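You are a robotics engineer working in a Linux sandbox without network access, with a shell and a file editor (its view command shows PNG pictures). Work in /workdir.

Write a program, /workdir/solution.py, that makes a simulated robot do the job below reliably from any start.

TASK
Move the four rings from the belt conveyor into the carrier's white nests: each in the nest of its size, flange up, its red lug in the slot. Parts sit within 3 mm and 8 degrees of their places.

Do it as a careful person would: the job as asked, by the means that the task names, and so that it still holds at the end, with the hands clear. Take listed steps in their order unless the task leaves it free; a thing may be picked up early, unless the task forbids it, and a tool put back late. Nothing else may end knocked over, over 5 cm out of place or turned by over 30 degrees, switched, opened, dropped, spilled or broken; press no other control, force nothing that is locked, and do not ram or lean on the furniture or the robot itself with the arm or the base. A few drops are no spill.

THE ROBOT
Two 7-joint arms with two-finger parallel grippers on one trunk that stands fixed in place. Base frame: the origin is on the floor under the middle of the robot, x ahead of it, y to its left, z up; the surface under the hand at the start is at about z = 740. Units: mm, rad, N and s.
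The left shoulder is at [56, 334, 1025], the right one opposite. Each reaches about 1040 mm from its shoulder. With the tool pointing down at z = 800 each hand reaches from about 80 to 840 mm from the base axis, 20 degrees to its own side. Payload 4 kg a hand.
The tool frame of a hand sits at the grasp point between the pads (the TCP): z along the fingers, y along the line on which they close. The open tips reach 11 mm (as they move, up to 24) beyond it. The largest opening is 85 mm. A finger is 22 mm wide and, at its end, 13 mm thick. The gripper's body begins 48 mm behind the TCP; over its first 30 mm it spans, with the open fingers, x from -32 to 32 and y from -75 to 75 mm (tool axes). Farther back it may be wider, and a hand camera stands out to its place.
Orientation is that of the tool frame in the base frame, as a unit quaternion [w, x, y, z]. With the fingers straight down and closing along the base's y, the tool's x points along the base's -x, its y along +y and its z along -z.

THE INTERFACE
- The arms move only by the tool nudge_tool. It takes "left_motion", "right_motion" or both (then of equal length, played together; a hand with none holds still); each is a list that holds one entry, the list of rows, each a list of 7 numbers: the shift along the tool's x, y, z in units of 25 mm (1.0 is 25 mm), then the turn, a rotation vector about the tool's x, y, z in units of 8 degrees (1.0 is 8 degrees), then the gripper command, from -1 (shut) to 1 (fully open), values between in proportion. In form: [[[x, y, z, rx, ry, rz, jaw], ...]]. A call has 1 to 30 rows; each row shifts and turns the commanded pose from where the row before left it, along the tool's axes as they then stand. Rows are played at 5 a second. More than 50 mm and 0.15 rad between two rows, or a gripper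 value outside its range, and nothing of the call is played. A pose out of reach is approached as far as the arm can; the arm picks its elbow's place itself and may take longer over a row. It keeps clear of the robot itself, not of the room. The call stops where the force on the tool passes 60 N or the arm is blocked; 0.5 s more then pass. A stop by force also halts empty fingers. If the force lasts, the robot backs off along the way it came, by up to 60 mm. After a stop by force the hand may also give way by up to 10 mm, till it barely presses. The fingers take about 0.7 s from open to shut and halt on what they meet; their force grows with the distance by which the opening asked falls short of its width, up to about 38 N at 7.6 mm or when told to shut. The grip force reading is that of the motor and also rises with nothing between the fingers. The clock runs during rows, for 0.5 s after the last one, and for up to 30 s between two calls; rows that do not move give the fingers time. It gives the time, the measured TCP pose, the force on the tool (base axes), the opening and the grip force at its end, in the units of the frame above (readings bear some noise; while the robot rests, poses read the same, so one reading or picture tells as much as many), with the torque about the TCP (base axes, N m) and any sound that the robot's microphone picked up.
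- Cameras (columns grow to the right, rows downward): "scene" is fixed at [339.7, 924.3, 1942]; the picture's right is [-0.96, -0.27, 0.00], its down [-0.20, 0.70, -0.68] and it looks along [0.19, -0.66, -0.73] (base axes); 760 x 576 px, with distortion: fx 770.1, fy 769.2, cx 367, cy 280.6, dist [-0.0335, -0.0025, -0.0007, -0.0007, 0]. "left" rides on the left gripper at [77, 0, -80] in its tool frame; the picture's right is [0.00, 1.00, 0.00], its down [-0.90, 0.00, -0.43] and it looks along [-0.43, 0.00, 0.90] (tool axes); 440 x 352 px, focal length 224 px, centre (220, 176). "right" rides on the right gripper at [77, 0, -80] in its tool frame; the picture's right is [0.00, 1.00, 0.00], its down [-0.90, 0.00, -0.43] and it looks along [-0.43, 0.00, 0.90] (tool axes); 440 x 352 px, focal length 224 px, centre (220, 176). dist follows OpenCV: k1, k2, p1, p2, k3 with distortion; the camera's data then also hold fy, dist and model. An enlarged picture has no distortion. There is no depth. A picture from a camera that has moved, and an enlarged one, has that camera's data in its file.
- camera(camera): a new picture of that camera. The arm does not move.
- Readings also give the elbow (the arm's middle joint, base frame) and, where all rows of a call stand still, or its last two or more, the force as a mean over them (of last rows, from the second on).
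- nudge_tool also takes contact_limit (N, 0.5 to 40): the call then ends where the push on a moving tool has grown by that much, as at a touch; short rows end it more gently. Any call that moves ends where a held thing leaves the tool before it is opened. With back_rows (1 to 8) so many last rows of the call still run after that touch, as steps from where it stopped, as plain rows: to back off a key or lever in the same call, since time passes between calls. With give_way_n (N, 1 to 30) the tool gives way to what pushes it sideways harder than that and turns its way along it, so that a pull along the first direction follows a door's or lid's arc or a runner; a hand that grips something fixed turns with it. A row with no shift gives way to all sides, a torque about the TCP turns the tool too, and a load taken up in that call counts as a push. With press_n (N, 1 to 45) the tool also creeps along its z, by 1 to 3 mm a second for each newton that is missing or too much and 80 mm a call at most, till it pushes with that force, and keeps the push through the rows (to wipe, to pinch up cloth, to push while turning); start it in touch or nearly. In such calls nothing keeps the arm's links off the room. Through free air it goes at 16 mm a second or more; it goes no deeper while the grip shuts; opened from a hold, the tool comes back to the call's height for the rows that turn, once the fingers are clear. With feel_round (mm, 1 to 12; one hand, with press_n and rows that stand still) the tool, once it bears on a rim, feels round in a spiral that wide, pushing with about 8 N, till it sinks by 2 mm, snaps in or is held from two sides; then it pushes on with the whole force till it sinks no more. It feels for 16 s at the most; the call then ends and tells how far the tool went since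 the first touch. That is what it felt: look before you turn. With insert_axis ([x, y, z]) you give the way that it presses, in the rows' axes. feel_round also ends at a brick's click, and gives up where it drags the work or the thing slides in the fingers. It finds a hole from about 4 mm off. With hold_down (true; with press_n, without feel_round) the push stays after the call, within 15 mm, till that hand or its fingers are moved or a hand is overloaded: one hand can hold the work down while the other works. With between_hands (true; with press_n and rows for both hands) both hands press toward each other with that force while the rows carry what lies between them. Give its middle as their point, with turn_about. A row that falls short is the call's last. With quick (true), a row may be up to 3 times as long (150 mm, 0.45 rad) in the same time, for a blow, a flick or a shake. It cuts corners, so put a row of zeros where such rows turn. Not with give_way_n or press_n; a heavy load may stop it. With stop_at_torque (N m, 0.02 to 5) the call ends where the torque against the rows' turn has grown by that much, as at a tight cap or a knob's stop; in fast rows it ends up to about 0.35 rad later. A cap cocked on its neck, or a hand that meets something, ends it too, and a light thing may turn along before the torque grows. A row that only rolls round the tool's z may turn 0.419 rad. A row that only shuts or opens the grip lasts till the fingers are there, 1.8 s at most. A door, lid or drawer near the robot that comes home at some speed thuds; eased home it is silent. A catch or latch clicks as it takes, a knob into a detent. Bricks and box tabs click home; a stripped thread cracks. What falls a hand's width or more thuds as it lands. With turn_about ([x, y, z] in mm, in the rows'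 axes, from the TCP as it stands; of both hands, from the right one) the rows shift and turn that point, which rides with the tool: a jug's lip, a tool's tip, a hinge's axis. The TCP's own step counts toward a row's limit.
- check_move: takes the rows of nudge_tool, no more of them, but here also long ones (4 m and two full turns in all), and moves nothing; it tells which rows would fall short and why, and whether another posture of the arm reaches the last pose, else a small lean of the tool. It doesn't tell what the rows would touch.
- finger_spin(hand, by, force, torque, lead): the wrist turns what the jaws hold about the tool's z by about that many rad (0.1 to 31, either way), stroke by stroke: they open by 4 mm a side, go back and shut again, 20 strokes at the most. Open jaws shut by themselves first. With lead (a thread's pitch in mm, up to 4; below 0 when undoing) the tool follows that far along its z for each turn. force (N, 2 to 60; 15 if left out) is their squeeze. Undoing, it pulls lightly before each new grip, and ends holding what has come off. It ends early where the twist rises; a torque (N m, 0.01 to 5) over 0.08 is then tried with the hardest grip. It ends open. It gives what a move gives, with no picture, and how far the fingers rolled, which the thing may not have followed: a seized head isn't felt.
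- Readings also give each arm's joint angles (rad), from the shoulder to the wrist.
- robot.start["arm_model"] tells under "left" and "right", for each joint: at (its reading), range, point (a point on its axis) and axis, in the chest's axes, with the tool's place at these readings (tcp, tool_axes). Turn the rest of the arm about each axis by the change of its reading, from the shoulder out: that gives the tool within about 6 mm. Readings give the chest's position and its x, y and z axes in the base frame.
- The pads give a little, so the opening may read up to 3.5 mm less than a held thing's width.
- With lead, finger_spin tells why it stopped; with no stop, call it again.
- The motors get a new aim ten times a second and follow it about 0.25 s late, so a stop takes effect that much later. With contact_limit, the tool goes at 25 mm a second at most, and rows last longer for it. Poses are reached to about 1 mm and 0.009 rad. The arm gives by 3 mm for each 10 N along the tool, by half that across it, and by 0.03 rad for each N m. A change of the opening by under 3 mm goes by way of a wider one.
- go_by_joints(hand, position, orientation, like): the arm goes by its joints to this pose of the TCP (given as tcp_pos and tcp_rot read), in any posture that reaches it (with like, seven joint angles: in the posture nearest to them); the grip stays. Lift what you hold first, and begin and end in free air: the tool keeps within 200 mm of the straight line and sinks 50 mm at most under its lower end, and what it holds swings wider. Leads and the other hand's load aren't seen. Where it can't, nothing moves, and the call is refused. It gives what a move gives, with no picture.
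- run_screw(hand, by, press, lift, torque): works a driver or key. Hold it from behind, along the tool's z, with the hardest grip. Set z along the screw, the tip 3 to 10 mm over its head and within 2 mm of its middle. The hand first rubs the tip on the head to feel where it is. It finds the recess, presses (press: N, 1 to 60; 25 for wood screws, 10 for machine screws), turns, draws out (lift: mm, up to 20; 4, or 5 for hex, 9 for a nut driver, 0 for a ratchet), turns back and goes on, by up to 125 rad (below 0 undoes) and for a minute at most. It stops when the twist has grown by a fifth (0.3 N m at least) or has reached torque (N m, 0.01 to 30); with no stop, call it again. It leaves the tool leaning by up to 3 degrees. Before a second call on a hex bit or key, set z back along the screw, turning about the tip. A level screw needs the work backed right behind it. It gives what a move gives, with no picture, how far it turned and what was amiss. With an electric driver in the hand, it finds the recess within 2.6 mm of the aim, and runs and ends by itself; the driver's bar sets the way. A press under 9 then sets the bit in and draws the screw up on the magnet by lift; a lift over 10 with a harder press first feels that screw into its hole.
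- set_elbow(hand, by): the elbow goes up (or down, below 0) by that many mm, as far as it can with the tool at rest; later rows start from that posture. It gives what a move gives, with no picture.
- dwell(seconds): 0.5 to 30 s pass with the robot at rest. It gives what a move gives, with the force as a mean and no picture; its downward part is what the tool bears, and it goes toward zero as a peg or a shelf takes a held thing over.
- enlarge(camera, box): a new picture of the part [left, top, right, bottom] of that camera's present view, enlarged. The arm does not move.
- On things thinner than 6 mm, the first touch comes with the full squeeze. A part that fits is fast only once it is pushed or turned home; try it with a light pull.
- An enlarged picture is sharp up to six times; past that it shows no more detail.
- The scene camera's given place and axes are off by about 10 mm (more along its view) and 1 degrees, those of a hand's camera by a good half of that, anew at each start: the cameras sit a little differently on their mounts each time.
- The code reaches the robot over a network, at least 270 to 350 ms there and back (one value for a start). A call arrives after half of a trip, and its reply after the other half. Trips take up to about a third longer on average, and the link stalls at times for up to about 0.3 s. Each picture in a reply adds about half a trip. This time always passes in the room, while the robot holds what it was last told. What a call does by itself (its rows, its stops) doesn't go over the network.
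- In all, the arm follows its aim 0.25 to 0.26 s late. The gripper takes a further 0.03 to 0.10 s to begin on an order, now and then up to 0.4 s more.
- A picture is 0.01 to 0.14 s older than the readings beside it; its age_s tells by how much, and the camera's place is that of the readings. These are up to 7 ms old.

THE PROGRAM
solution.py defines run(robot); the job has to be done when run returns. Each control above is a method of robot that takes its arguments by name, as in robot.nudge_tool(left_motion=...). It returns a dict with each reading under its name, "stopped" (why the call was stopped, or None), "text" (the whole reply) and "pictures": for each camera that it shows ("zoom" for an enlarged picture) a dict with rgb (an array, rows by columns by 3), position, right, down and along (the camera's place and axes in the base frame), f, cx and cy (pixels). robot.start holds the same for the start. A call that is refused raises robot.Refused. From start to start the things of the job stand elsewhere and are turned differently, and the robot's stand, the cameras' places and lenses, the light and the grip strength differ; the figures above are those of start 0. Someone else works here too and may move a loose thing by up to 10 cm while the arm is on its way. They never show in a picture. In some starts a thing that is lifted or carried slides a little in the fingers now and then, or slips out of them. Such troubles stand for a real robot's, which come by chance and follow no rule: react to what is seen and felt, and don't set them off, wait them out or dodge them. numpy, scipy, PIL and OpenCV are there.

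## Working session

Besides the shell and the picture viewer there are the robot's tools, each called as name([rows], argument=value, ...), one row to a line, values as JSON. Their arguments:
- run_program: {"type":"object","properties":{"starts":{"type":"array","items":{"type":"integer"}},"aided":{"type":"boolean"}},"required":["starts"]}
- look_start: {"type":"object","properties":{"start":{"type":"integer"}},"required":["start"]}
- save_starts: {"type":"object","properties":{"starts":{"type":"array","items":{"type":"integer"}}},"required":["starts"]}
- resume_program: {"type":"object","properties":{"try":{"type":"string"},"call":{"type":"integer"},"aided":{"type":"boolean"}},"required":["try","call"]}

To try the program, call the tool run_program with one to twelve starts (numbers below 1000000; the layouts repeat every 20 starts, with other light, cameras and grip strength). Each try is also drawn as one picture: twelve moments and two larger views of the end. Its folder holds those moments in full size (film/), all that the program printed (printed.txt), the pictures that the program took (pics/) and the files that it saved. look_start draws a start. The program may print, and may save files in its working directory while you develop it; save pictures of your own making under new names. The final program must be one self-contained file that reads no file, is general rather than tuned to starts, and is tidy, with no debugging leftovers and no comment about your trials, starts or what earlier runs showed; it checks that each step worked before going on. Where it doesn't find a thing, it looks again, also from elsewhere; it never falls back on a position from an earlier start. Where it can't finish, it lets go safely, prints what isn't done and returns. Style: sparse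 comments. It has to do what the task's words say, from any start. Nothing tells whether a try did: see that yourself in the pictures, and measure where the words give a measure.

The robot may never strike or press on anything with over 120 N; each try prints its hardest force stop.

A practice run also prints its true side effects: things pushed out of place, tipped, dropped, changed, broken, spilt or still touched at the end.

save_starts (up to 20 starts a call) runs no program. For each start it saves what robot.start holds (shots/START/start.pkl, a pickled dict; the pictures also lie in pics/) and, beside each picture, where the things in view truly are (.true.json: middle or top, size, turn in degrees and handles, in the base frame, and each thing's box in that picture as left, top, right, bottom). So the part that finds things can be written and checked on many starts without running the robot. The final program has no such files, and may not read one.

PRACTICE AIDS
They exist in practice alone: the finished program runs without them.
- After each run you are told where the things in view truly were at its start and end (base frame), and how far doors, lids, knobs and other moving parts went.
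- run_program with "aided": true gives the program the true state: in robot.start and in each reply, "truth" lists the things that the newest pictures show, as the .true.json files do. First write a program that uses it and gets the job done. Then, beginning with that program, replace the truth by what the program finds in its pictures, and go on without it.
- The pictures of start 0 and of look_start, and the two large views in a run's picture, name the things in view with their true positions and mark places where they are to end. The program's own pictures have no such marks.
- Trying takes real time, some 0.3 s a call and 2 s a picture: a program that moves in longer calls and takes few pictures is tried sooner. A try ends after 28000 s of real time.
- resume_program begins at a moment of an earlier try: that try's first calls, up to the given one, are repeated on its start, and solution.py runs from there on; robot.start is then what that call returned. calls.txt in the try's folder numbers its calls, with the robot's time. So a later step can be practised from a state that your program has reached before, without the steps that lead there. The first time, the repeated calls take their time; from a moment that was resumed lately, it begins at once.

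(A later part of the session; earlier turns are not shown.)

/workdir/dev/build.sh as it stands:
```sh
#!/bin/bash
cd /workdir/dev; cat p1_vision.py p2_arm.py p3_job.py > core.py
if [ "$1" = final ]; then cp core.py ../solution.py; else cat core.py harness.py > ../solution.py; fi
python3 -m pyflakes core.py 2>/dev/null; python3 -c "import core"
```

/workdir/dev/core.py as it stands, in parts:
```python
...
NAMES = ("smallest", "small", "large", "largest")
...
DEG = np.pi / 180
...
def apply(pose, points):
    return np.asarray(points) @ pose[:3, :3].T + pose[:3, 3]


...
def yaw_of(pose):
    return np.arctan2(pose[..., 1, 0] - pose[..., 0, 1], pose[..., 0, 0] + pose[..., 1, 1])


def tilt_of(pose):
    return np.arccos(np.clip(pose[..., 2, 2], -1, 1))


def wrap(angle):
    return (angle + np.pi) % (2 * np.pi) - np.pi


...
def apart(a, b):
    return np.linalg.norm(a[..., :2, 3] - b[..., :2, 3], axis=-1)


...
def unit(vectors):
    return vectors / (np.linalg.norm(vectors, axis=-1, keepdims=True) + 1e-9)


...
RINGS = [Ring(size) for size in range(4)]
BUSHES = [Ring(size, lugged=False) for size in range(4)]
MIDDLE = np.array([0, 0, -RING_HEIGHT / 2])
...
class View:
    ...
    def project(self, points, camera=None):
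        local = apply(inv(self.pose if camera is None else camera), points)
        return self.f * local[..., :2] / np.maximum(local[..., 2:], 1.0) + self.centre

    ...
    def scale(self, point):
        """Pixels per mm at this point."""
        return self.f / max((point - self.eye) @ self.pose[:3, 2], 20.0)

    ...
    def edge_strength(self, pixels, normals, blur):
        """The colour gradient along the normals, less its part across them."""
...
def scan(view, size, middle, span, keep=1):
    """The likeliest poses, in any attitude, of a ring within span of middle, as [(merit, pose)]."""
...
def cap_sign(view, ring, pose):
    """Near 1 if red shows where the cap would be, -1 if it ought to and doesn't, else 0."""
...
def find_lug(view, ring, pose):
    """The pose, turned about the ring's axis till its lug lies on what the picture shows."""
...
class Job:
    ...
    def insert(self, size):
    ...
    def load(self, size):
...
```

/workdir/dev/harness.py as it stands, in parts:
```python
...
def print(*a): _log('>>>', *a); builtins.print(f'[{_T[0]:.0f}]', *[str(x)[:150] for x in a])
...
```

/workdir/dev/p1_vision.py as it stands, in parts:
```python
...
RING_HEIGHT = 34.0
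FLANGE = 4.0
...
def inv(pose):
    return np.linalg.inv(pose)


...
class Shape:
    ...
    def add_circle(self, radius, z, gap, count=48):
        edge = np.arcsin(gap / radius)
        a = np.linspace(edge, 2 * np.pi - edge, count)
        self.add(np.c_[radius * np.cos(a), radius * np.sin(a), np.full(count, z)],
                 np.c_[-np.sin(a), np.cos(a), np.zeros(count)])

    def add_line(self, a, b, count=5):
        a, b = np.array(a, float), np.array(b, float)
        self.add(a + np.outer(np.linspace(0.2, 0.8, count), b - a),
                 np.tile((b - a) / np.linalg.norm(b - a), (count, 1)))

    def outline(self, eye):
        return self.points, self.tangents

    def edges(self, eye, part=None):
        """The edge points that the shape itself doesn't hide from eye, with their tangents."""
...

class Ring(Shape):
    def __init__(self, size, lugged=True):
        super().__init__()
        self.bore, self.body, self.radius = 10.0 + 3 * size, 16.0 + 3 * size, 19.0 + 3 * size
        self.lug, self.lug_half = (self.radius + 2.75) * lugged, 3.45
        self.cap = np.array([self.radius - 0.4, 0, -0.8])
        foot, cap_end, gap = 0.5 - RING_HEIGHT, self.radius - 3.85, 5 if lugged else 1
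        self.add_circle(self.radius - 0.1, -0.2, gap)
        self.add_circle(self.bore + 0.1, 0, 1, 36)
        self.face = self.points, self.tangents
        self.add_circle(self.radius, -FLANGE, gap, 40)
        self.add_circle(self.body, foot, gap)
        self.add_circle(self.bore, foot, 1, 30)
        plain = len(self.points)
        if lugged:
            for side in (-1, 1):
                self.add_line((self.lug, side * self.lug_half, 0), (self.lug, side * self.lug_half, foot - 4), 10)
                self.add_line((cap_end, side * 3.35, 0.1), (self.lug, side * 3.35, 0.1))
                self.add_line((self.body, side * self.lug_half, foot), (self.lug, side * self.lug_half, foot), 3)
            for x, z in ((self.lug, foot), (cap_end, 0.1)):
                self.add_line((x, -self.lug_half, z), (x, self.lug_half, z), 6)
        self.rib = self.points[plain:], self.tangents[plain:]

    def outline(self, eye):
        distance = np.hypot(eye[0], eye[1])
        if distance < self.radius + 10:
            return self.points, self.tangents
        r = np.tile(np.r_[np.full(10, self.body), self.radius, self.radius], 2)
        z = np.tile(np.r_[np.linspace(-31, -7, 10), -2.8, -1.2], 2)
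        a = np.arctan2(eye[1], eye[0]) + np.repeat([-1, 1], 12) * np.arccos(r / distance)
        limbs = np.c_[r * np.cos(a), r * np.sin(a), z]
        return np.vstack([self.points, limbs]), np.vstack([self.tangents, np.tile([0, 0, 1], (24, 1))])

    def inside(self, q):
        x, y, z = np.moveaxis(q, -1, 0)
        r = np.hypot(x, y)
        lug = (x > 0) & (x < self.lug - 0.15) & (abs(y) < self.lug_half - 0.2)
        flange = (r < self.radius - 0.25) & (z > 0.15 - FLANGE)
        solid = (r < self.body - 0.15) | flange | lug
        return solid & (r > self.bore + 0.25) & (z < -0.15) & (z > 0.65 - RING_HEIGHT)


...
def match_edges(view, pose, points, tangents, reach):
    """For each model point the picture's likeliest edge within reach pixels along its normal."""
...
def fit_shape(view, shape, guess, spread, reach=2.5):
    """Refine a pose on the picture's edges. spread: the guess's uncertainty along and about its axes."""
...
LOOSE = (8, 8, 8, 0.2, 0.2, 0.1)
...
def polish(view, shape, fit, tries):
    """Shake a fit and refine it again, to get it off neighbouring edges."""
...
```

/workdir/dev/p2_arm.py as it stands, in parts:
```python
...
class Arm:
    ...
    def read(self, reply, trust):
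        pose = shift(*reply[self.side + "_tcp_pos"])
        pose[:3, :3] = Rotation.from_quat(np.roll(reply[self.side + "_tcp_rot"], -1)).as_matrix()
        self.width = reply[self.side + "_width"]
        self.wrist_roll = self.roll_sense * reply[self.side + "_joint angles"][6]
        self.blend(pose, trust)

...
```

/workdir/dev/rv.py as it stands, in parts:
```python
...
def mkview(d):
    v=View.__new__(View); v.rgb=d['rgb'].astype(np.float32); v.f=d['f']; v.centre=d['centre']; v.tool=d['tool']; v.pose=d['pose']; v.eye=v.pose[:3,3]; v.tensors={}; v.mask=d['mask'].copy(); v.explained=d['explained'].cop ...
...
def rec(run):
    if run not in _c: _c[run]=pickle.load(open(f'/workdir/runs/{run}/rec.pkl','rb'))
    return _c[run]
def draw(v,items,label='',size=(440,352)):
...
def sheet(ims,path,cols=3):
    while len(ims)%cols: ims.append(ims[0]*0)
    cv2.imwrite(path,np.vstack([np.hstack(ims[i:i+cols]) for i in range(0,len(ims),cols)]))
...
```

```bash
cd /workdir/dev; cat > /tmp/a.py <<'EOF'
import sys; sys.path.insert(0,'/workdir/dev')
from rv import *
ims=[]
for run,i in (('011_start8',43),('011_start8',50),('011_start8',51),('011_start8',121),('011_start6',37),('011_start11',38)):
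    name,t,args,r,truth=rec(run)[i]; v=mkview(args[0]); print(v.rgb.shape, v.f, v.scale(r[1][:3,3]))
    ims.append(draw(v,[(RINGS[args[1]],r[1],(0,255,0))],f'{run} {i} q{r[2]:.2f}',(660,528)))
sheet(ims,'/tmp/rv.png',2)
print(truth)
EOF
python3 /tmp/a.py
```

```text
(352, 440, 3) 598.5 3.343123101556513
(352, 440, 3) 513.0 4.2900616646592615
(352, 440, 3) 564.3 4.773872469390192
(352, 440, 3) 522.5 3.4474828527825028
(352, 440, 3) 715.6 4.626161681049854
(352, 440, 3) 617.2 3.4993444717671722
[{'name': 'smallest lugged ring', 'centre': [555.0, -18.0, 776.0], 'size': [41.0, 38.0, 34.0], 'yaw': -6.0, 'tilt': 119, 'foot_top_z': [748.0, 804.0]}, {'name': 'small lugged ring', 'centre': [555.0, -248.0, 769.0], 'size': [47.0, 44.0, 34.0], 'yaw': 90.0, 'tilt': 0, 'foot_top_z': [752.0, 786.0]}, {'name': 'large lugged ring', 'centre': [556.0, 64.0, 780.0], 'size': [53.0, 50.0, 34.0], 'yaw': 80.0, 'tilt': 180, 'foot_top_z': [763.0, 797.0]}, {'name': 'largest lugged ring', 'centre': [719.0, -55.0, 817.0], 'size': [59.0, 56.0, 34.0], 'yaw': -69.0, 'tilt': 0, 'foot_top_z': [800.0, 834.0]}]
```

View /tmp/rv.png

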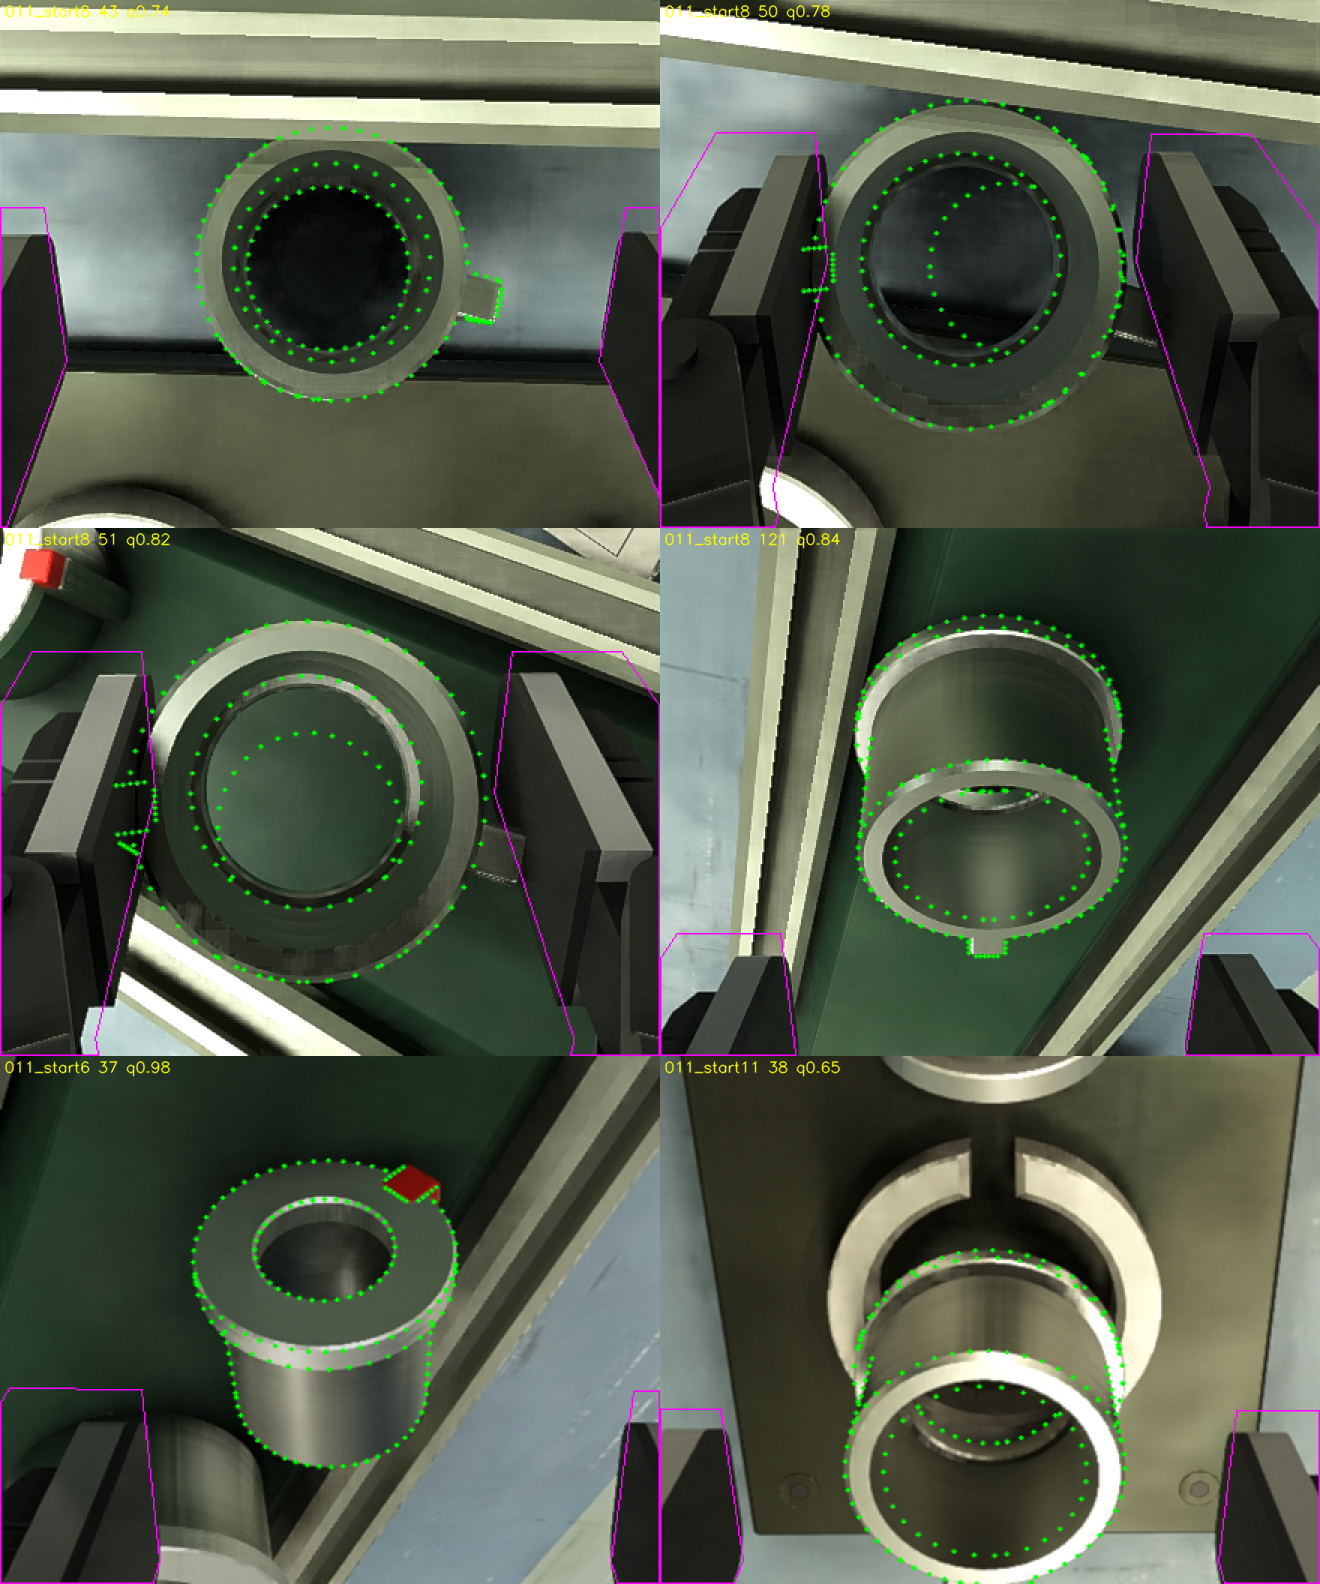

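```bash
cd /workdir/dev; cat > /tmp/a.py <<'EOF'
import sys; sys.path.insert(0,'/workdir/dev')
from rv import *
ims=[]
for run,i in (('011_start8',121),('011_start11',38),('011_start6',30),('011_start6',28),('011_start5',35),('011_start5',72)):
    name,t,args,r,truth=rec(run)[i]; v=mkview(args[0])
    c=v.project(apply(r[1],MIDDLE)); 
    if i==35: c=np.array([220,150])
    im=v.rgb.astype(np.uint8)[...,::-1]
    M=np.array([[2.2,0,330-2.2*c[0]],[0,2.2,300-2.2*c[1]]])
    ims.append(cv2.warpAffine(im,M,(660,600),flags=cv2.INTER_CUBIC))
sheet(ims,'/tmp/rv.png',3)
EOF
python3 /tmp/a.py
```

```text
(no output)
```

View /tmp/rv.png

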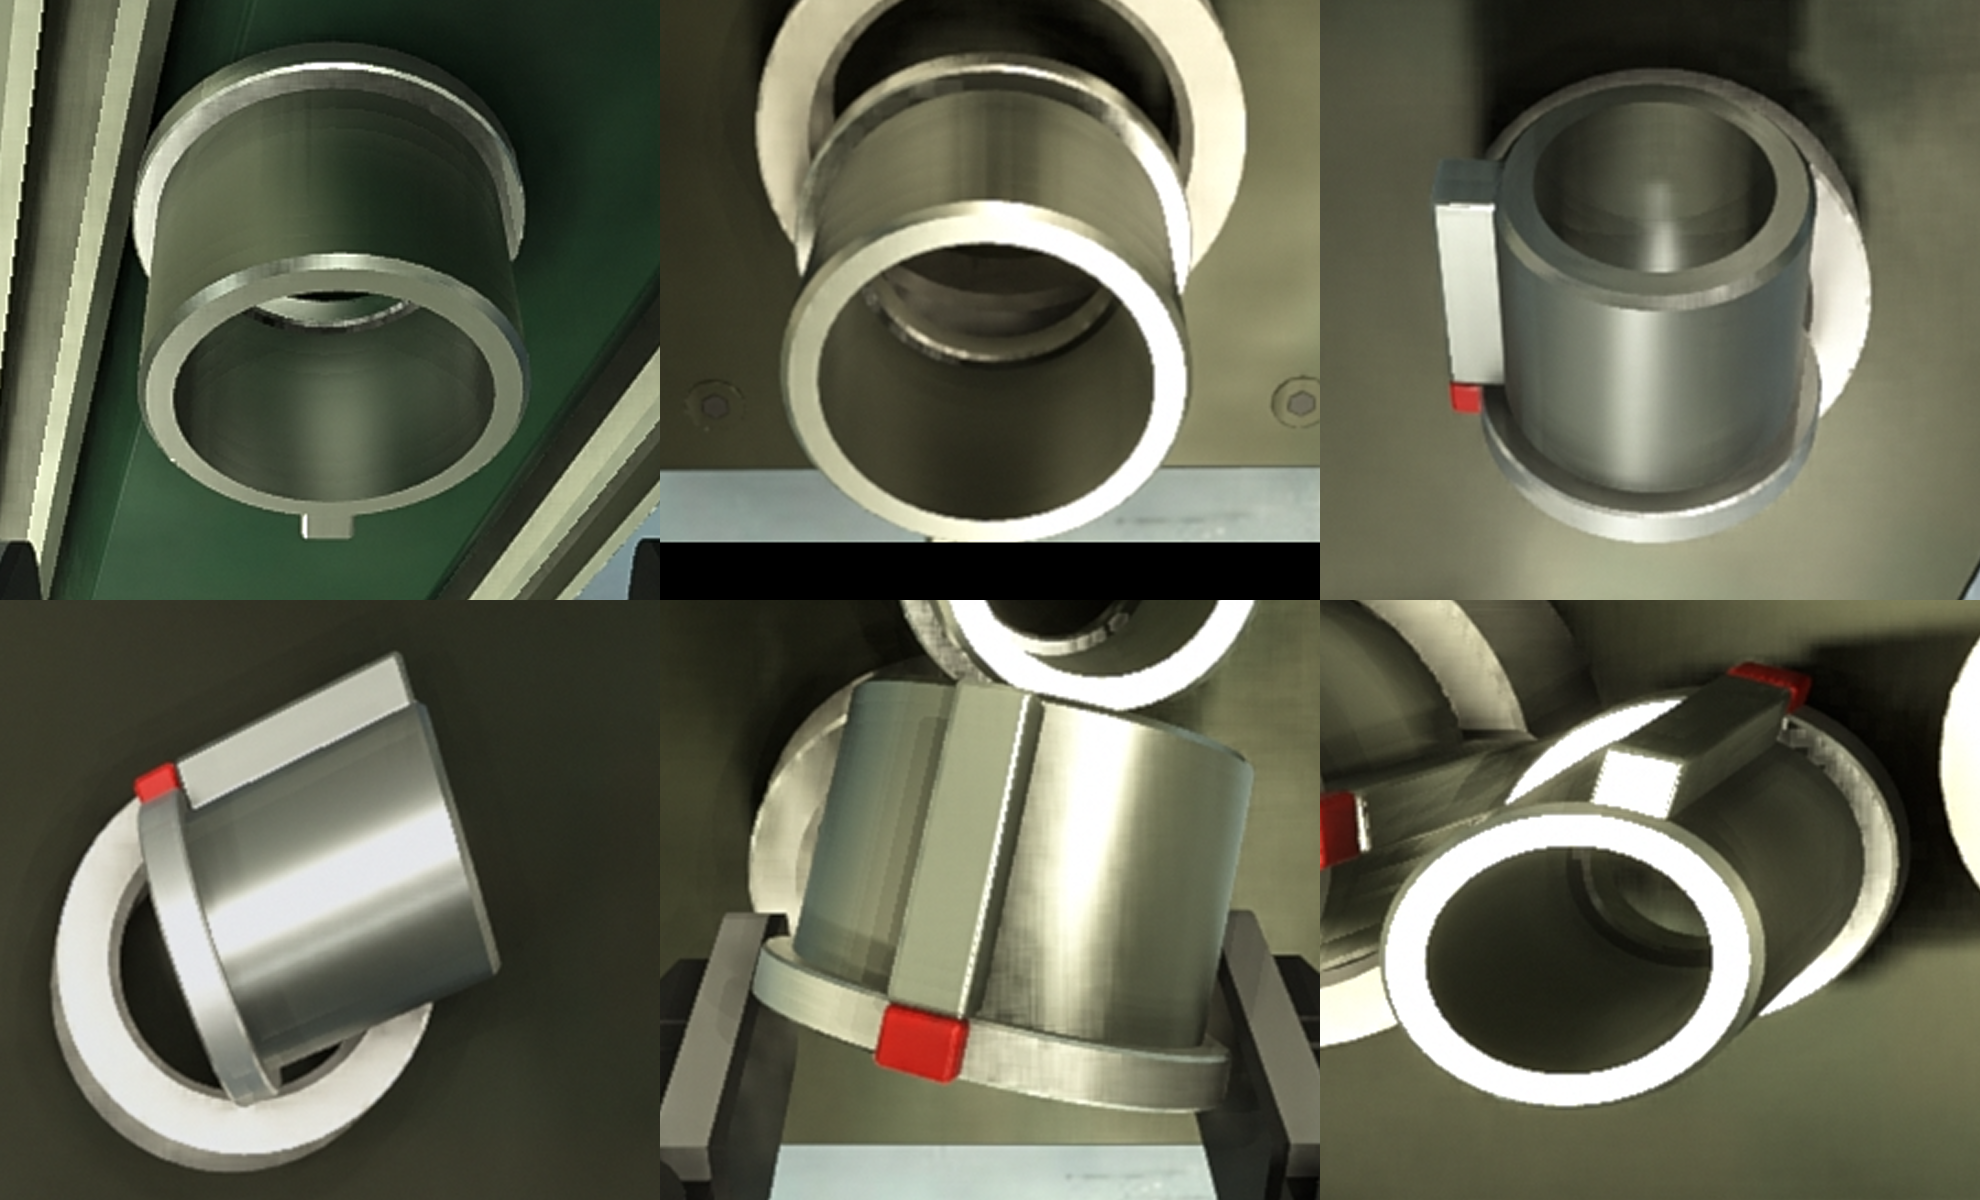

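```bash
cd /workdir/dev; nproc; cat > ds.py <<'EOF'
import glob,os
from rv import *
def cases(pattern='011_*'):
    out=[]
    for d in sorted(glob.glob('/workdir/runs/'+pattern)):
        run=os.path.basename(d)
        if not os.path.exists(d+'/rec.pkl'): continue
        for i,(name,t,args,r,truth) in enumerate(rec(run)):
            if name!='locate' or truth is None: continue
            v=args[0]; size=args[1]; middle=np.array(args[2]); guess=args[4] if len(args)>4 else None
            tr=[x for x in truth if x['name'].split()[0]==NAMES[size]]
            eye=v['pose'][:3,3]; ray=unit(middle-eye); kind='neg'; T=None
            if tr:
                T=tr[0]; d_=np.array(T['centre'])-eye; lat=np.linalg.norm(d_-ray*(d_@ray)); dep=(d_@ray)/np.linalg.norm(middle-eye)
                if lat<22 and 0.8<dep<1.25: kind='pos'
                elif lat<45: kind='edge'
            out.append(dict(run=run,i=i,view=v,size=size,middle=middle,guess=guess,truth=T,kind=kind,old=r))
    return out
def correct(c,pose):
    T=c['truth']
    if T is None: return False
    eye=c['view']['pose'][:3,3]; m=apply(pose,MIDDLE); d=np.array(T['centre'])-m; ray=unit(m-eye)
    ok=np.linalg.norm(d-ray*(d@ray))<7 and abs(d@ray)<12 and abs(tilt_of(pose)/DEG-T['tilt'])<8
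    if ok and T['tilt']<25: ok=abs(wrap(yaw_of(pose)-T['yaw']*DEG))<6*DEG
    return ok
if __name__=='__main__':
    cs=cases()
    import collections
    print(collections.Counter((c['kind'], c['truth'] is not None and c['kind']=='pos' and c['truth']['tilt']>10, c['guess'] is None) for c in cs))
    print([ (c['run'][4:],c['i'],c['truth']['tilt']) for c in cs if c['kind']=='pos' and (c['old'] is None or not correct(c,c['old'][1]))])
EOF
python3 ds.py
```

```text
2
Counter({('neg', False, True): 372, ('pos', False, False): 316, ('pos', True, False): 101, ('neg', False, False): 41, ('pos', True, True): 31, ('pos', False, True): 18, ('edge', False, False): 5, ('edge', False, True): 2})
[('start1', 47, 0), ('start1', 48, 0), ('start1', 78, 0), ('start1', 102, 0), ('start11', 35, 110), ('start11', 36, 110), ('start11', 44, 180), ('start11', 62, 0), ('start11', 63, 0), ('start11', 64, 0), ('start11', 142, 0), ('start11', 162, 0), ('start5', 34, 55), ('start5', 35, 58), ('start5', 60, 0), ('start5', 61, 0), ('start5', 74, 162), ('start5', 83, 162), ('start5', 84, 163), ('start5', 85, 171), ('start5', 92, 101), ('start5', 111, 84), ('start5', 156, 0), ('start6', 34, 84), ('start6', 61, 0), ('start6', 62, 0), ('start6', 129, 0), ('start6', 226, 0), ('start6', 227, 0), ('start6', 418, 0), ('start8', 45, 165), ('start8', 50, 163), ('start8', 51, 162), ('start8', 89, 180), ('start8', 91, 180), ('start8', 96, 180), ('start8', 97, 167), ('start8', 150, 0), ('start8', 180, 0), ('start9', 36, 0), ('start9', 37, 0), ('start9', 43, 0), ('start9', 65, 0), ('start9', 67, 0), ('start9', 87, 0), ('start9', 91, 0), ('start9', 107, 0)]
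```

```bash
cd /workdir/dev; cp p1_vision.py old/p1_v2.py; cp p2_arm.py old/p2_v2.py; cp p3_job.py old/p3_v2.py; python3 - <<'EOF'
s=open('p1_vision.py').read()
a=s.index('class Ring(Shape):'); b=s.index('    def outline(self, eye):\n        distance')
s=s[:a]+'''class Ring(Shape):
    def __init__(self, size, lugged=True):
        super().__init__()
        self.bore, self.hollow, self.body, self.radius = (r + 3.0 * size for r in (10, 12, 16, 19))
        self.lug, self.lug_half = (self.radius + 2.75) * lugged, 3.45
        self.cap = np.array([self.radius - 0.4, 0, -0.8])
        foot, cap_end, gap = 0.2 - RING_HEIGHT, self.radius - 3.85, 5 if lugged else 1
        self.add_circle(self.radius - 0.1, -0.2, gap)
        self.add_circle(self.bore + 0.1, 0, 1, 36)
        self.face = self.points, self.tangents
        self.add_circle(self.radius, -FLANGE, gap, 40)
        self.add_circle(self.bore, -FLANGE, 1, 30)
        self.add_circle(self.body + 0.2, -FLANGE - 0.2, gap, 30)
        self.add_circle(self.body - 0.1, foot + 0.7, gap)
        self.add_circle(self.hollow, -RING_HEIGHT, 1, 36)
        plain = len(self.points)
        if lugged:
            for side in (-1, 1):
                self.add_line((self.lug, side * self.lug_half, 0), (self.lug, side * self.lug_half, foot - 4), 10)
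                self.add_line((self.body, side * self.lug_half, 0), (self.body, side * self.lug_half, foot - 4), 6)
                self.add_line((cap_end, side * 3.35, 0.1), (self.lug, side * 3.35, 0.1))
                self.add_line((self.body, side * self.lug_half, foot), (self.lug, side * self.lug_half, foot), 3)
            for x, z in ((self.lug, foot), (cap_end, 0.1)):
                self.add_line((x, -self.lug_half, z), (x, self.lug_half, z), 6)
        self.rib = self.points[plain:], self.tangents[plain:]

'''+s[b:]
s=s.replace('''        flange = (r < self.radius - 0.25) & (z > 0.15 - FLANGE)
        solid = (r < self.body - 0.15) | flange | lug
        return solid & (r > self.bore + 0.25) & (z < -0.15) & (z > 0.65 - RING_HEIGHT)
''','''        flange = (r < self.radius - 0.25) & (r > self.bore + 0.25) & (z > 0.15 - FLANGE)
        wall = ((r < self.body - 0.25) | lug) & (r > self.hollow + 0.25)
        return (wall | flange) & (z < -0.15) & (z > 0.4 - RING_HEIGHT)
''')
open('p1_vision.py','w').write(s)
EOF
./build.sh; cat > t_geo.py <<'EOF'
from ds import *
import collections
cs=[c for c in cases() if c['kind']=='pos' and c['old'] is not None and correct(c,c['old'][1])]
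rng=np.random.default_rng(0)
groups={'up':[c for c in cs if c['truth']['tilt']<20][::6],'lie':[c for c in cs if 20<=c['truth']['tilt']<140],'down':[c for c in cs if c['truth']['tilt']>=140]}
for g,L in groups.items():
    qs=[];res=collections.defaultdict(list)
    for c in L:
        v=mkview(c['view']); ring=RINGS[c['size']]
        fit=polish(v,ring,fit_shape(v,ring,c['old'][1],LOOSE),4); qs.append((c['old'][2],fit.quality))
        pts,tan=ring.edges(apply(inv(fit.pose),v.eye)); sc=v.scale(fit.pose[:3,3])
        px,n,off,found,shown=match_edges(v,fit.pose,pts,tan,1.2*sc)
        r=np.hypot(pts[:,0],pts[:,1]); rad=unit(pts*[1,1,0])
        dr=((v.project(apply(fit.pose,pts+rad))-v.project(apply(fit.pose,pts)))*n).sum(1)/sc
        for k in range(len(pts)):
            if shown[k] and abs(tan[k,2])<.1 and abs(tan[k]@rad[k])<.1:
                res[(round(r[k]-3*c['size'],1),round(pts[k,2],1))].append((found[k] and abs(off[k])<.4*sc, off[k]/sc*np.sign(dr[k]) if found[k] and abs(dr[k])>.7 else np.nan))
    print(g,len(L),np.mean(qs,0).round(2),np.percentile(qs,10,axis=0).round(2))
    for k,x in sorted(res.items()):
        x=np.array(x,float)
        if len(x)>100: print('   ',k,len(x),'hit %.2f'%x[:,0].mean(),'radial off %.2f'%np.nanmedian(x[:,1]))
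EOF
python3 t_geo.py 2>/dev/null
```

```text
up 52 [0.93 0.85] [0.85 0.79]
    (np.float64(10.0), np.float64(-4.0)) 892 hit 0.84 radial off -0.13
    (np.float64(10.1), np.float64(0.0)) 1872 hit 0.91 radial off -0.00
    (np.float64(12.0), np.float64(-34.0)) 456 hit 0.45 radial off 0.02
    (np.float64(15.2), np.float64(0.1)) 242 hit 1.00 radial off 0.07
    (np.float64(15.9), np.float64(-33.1)) 963 hit 0.67 radial off 0.05
    (np.float64(18.9), np.float64(-0.2)) 2134 hit 0.92 radial off -0.00
    (np.float64(19.0), np.float64(-4.0)) 788 hit 0.80 radial off 0.04
    (np.float64(21.8), np.float64(-33.8)) 258 hit 0.63 radial off -0.15
lie 63 [0.81 0.77] [0.67 0.66]
    (np.float64(10.0), np.float64(-4.0)) 461 hit 0.59 radial off -0.08
    (np.float64(10.1), np.float64(0.0)) 1469 hit 0.80 radial off -0.09
    (np.float64(12.0), np.float64(-34.0)) 611 hit 0.91 radial off -0.04
    (np.float64(15.2), np.float64(0.1)) 160 hit 0.89 radial off 0.27
    (np.float64(15.9), np.float64(-33.1)) 1535 hit 0.85 radial off 0.01
    (np.float64(16.2), np.float64(-4.2)) 406 hit 0.53 radial off -0.28
    (np.float64(18.9), np.float64(-0.2)) 2243 hit 0.69 radial off -0.00
    (np.float64(19.0), np.float64(-4.0)) 1336 hit 0.53 radial off 0.04
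down 46 [0.71 0.8 ] [0.64 0.72]
    (np.float64(10.0), np.float64(-4.0)) 574 hit 0.74 radial off -0.01
    (np.float64(10.1), np.float64(0.0)) 649 hit 0.54 radial off 0.24
    (np.float64(12.0), np.float64(-34.0)) 1623 hit 0.91 radial off -0.08
    (np.float64(15.9), np.float64(-33.1)) 1593 hit 0.74 radial off 0.06
    (np.float64(16.2), np.float64(-4.2)) 578 hit 0.61 radial off -0.12
    (np.float64(18.9), np.float64(-0.2)) 875 hit 0.80 radial off 0.05
    (np.float64(19.0), np.float64(-4.0)) 1011 hit 0.84 radial off 0.01
    (np.float64(21.8), np.float64(-33.8)) 259 hit 0.43 radial off -0.18
```

```bash
cd /workdir/dev; cat > t_cand.py <<'EOF'
import os; os.environ['OMP_NUM_THREADS']='1'; os.environ['OPENBLAS_NUM_THREADS']='1'
from ds import *
import multiprocessing as mp, time
cv2.setNumThreads(1)
def pick():
    cs=cases()
    pos=[c for c in cs if c['kind']=='pos']
    neg=[c for c in cs if c['kind']=='neg']
    neg.sort(key=lambda c:-(c['old'][2] if c['old'] else 0))
    return [c for c in pos if c['truth']['tilt']>10]+[c for c in pos if c['truth']['tilt']<=10][::7]+neg[:70]+neg[70::10]
def cands(c):
    view=mkview(c['view']); size=c['size']; middle=c['middle']
    ring, bush = RINGS[size], BUSHES[size]
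    seeds = [pose for depth in (0.9, 1, 1.1) for _, pose in scan(view, size, view.eye + depth * (middle - view.eye), 20, 5)]
    rough = sorted((fit_shape(view, bush, pose, LOOSE, 3.5) for pose in seeds), key=lambda fit: -fit.quality)
    keep=[]
    for f in rough:
        if all(f.pose[:3,2]@g.pose[:3,2]<0.9 or apart(f.pose,g.pose)>10 for g in keep): keep.append(f)
    out=[]
    for f in keep[:6]:
        p=polish(view,bush,f,8); 
        out.append((f.pose,polish(view, ring, fit_shape(view, ring, find_lug(view,ring,p.pose), LOOSE), 6).pose))
    if c['guess'] is not None: out.append((None,polish(view, ring, fit_shape(view, ring, c['guess'], LOOSE), 6).pose))
    return out
if __name__=='__main__':
    L=pick(); t=time.time()
    with mp.Pool(2) as p: R=p.map(cands,L,4)
    pickle.dump(list(zip(L,R)),open('/tmp/cands.pkl','wb'))
    print(len(L),time.time()-t)
    P=[(c,r) for c,r in zip(L,R) if c['kind']=='pos']
    print('recall',np.mean([any(correct(c,p) for _,p in r) for c,r in P]),'no guess',np.mean([any(correct(c,p) for s,p in r if s is not None) for c,r in P]))
    print([(c['run'][4:],c['i'],c['truth']['tilt']) for c,r in P if not any(correct(c,p) for s,p in r if s is not None)])
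    print(np.bincount([next((k for k,(s,p) in enumerate(r) if s is not None and correct(c,p)),9) for c,r in P]))
EOF
python3 t_cand.py
```

```text
285 229.59351682662964
recall 0.9777777777777777 no guess 0.9166666666666666
[('start11', 81, 119), ('start11', 85, 101), ('start11', 88, 84), ('start11', 126, 84), ('start11', 127, 84), ('start11', 129, 84), ('start11', 130, 86), ('start5', 34, 55), ('start5', 35, 58), ('start5', 96, 84), ('start5', 100, 84), ('start5', 104, 84), ('start6', 28, 111), ('start1', 76, 0), ('start11', 137, 0)]
[140  13   6   3   2   1   0   0   0  15]
```

```bash
cd /workdir/dev; cat > t_feat.py <<'EOF'
from ds import *
D=pickle.load(open('/tmp/cands.pkl','rb'))
def feats(view,ring,pose):
    points,tangents=ring.edges(apply(inv(pose),view.eye)); scale=view.scale(pose[:3,3]); tol=max(0.7,0.4*scale)
    px,n,off,found,shown=match_edges(view,pose,points,tangents,1.5*tol)
    good=found&(abs(off)<tol)
    p0=px-n*off[:,None]
    q0=good.sum()/max(shown.sum(),.45*len(points),1)
    d2=((p0[:,None]-p0)**2).sum(-1)/scale**2
    w=1/np.exp(-d2/(2*1.5**2)).sum(1)
    rows,cols=view.mask.shape; inside=(p0[:,0]>1)&(p0[:,0]<cols-2)&(p0[:,1]>1)&(p0[:,1]<rows-2)
    cnt=np.where(shown,1,np.where(inside,0.25,0.6))*w
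    s=view.edge_strength(px,n,1)
    qw=(good*w).sum()/cnt.sum()
    soft=good*s/(s+3)
    qs=(soft*w).sum()/cnt.sum()
    ang=np.arctan2(n[:,1],n[:,0])
    dirs=np.cos(ang-np.arange(0,180,15)[:,None]*DEG)**4
    qmin=((good*w)@dirs.T/(cnt@dirs.T)).min()
    qsmin=((soft*w)@dirs.T/(cnt@dirs.T)).min()
    # chance level: the same at offsets
    ch=[]
    for o in (-2.2,2.2):
        pr=view.edge_strength((p0+n*o*scale)[:,None]+n[:,None]*np.linspace(-tol,tol,3)[:,None],n[:,None],1).max(1)
        ch.append(pr)
    side=np.mean(ch,0); side_min=np.min(ch,0)
    con=good*s/(s+side_min+2)
    qc=(con*w).sum()/cnt.sum()
    qcmin=((con*w)@dirs.T/(cnt@dirs.T)).min()
    return [q0,qw,qs,qmin,qsmin,qc,qcmin,cap_sign(view,ring,pose),(good*w).sum()/40]
X=[];Y=[];I=[]
for k,(c,r) in enumerate(D):
    v=mkview(c['view'])
    for j,(s,p) in enumerate(r):
        X.append(feats(v,RINGS[c['size']],p)); Y.append(correct(c,p)); I.append((k,j))
pickle.dump((np.array(X),np.array(Y),np.array(I)),open('/tmp/feats.pkl','wb'))
EOF
python3 t_feat.py; cat > t_sc.py <<'EOF'
from ds import *
D=pickle.load(open('/tmp/cands.pkl','rb')); X,Y,I=pickle.load(open('/tmp/feats.pkl','rb'))
q0,qw,qs,qmin,qsmin,qc,qcmin,cap,L=X.T
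capt=np.minimum(.08*cap,.3*cap)
def ev(name,S,show=False):
    pos=[];neg=[];wrong=[]
    for k,(c,r) in enumerate(D):
        m=np.where(I[:,0]==k)[0]; b=m[S[m].argmax()]
        if c['kind']=='neg': neg.append((S[b],k,I[b,1]))
        elif Y[b]: pos.append((S[b],k,I[b,1]))
        else: wrong.append((S[b],k,I[b,1],Y[m].any()))
    P=np.array([p[0] for p in pos]);N=np.array([p[0] for p in neg])
    print(f'{name:14s} right {len(pos)} pos pct1/5/20 {np.percentile(P,[1,5,20]).round(2)} neg pct 80/95/100 {np.percentile(N,[80,95,100]).round(2)} miss@neg97 {(P<np.percentile(N,97)).sum()} wrong',np.round(sorted(w[0] for w in wrong),2))
    return pos,neg,wrong
for n,S in dict(q0=q0,qw=qw,qs=qs,qmin=qmin,qsmin=qsmin,qc=qc,qcmin=qcmin,w_min=(qw+qmin)/2,s_min=(qs+qsmin)/2,c_min=(qc+qcmin)/2,mix=(qw+qcmin)/2).items(): r=ev(n,S+capt*.7)
pos,neg,wrong=ev('x',(qs+qsmin)/2+capt*.7)
ims=[]
for s,k,j,*e in sorted(neg)[::-1][:6]+sorted(wrong)[::-1][:8]+sorted(pos)[:6]:
    c,r=D[k]; ims.append(draw(mkview(c['view']),[(RINGS[c['size']],r[j][1],(0,255,0))],f"{c['run'][4:]} {c['i']} {c['kind']} s{c['size']} {s:.2f} {e}",(360,288)))
sheet(ims,'/tmp/rv.png',5)
EOF
python3 t_sc.py
```

```text
q0             right 169 pos pct1/5/20 [0.59 0.64 0.78] neg pct 80/95/100 [0.72 0.79 0.87] miss@neg97 42 wrong [0.59 0.61 0.61 0.7  0.71 0.74 0.77 0.77 0.8  0.88 0.98]
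qw             right 170 pos pct1/5/20 [0.58 0.68 0.78] neg pct 80/95/100 [0.6  0.68 0.76] miss@neg97 11 wrong [0.47 0.55 0.62 0.67 0.7  0.73 0.76 0.76 0.81 0.99]
qs             right 169 pos pct1/5/20 [0.5  0.54 0.65] neg pct 80/95/100 [0.5  0.56 0.65] miss@neg97 18 wrong [0.39 0.45 0.47 0.55 0.58 0.6  0.6  0.63 0.66 0.67 0.93]
qmin           right 170 pos pct1/5/20 [0.52 0.59 0.7 ] neg pct 80/95/100 [0.46 0.5  0.66] miss@neg97 1 wrong [0.43 0.49 0.55 0.55 0.58 0.62 0.68 0.7  0.75 0.98]
qsmin          right 170 pos pct1/5/20 [0.42 0.47 0.59] neg pct 80/95/100 [0.38 0.42 0.59] miss@neg97 2 wrong [0.36 0.38 0.41 0.46 0.49 0.49 0.53 0.56 0.56 0.91]
qc             right 170 pos pct1/5/20 [0.49 0.55 0.66] neg pct 80/95/100 [0.49 0.55 0.65] miss@neg97 17 wrong [0.4  0.47 0.57 0.59 0.6  0.63 0.65 0.68 0.69 0.95]
qcmin          right 171 pos pct1/5/20 [0.43 0.49 0.6 ] neg pct 80/95/100 [0.38 0.42 0.61] miss@neg97 4 wrong [0.36 0.39 0.48 0.5  0.5  0.56 0.58 0.59 0.93]
w_min          right 170 pos pct1/5/20 [0.55 0.64 0.74] neg pct 80/95/100 [0.51 0.54 0.69] miss@neg97 3 wrong [0.45 0.51 0.59 0.59 0.63 0.66 0.72 0.73 0.78 0.99]
s_min          right 169 pos pct1/5/20 [0.47 0.51 0.62] neg pct 80/95/100 [0.41 0.46 0.61] miss@neg97 2 wrong [0.37 0.42 0.43 0.51 0.52 0.53 0.56 0.57 0.59 0.59 0.92]
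c_min          right 171 pos pct1/5/20 [0.47 0.52 0.63] neg pct 80/95/100 [0.41 0.47 0.63] miss@neg97 5 wrong [0.38 0.43 0.53 0.54 0.59 0.61 0.62 0.63 0.94]
mix            right 172 pos pct1/5/20 [0.52 0.58 0.69] neg pct 80/95/100 [0.47 0.5  0.66] miss@neg97 5 wrong [0.42 0.47 0.56 0.59 0.66 0.67 0.7  0.96]
x              right 169 pos pct1/5/20 [0.47 0.51 0.62] neg pct 80/95/100 [0.41 0.46 0.61] miss@neg97 2 wrong [0.37 0.42 0.43 0.51 0.52 0.53 0.56 0.57 0.59 0.59 0.92]
```

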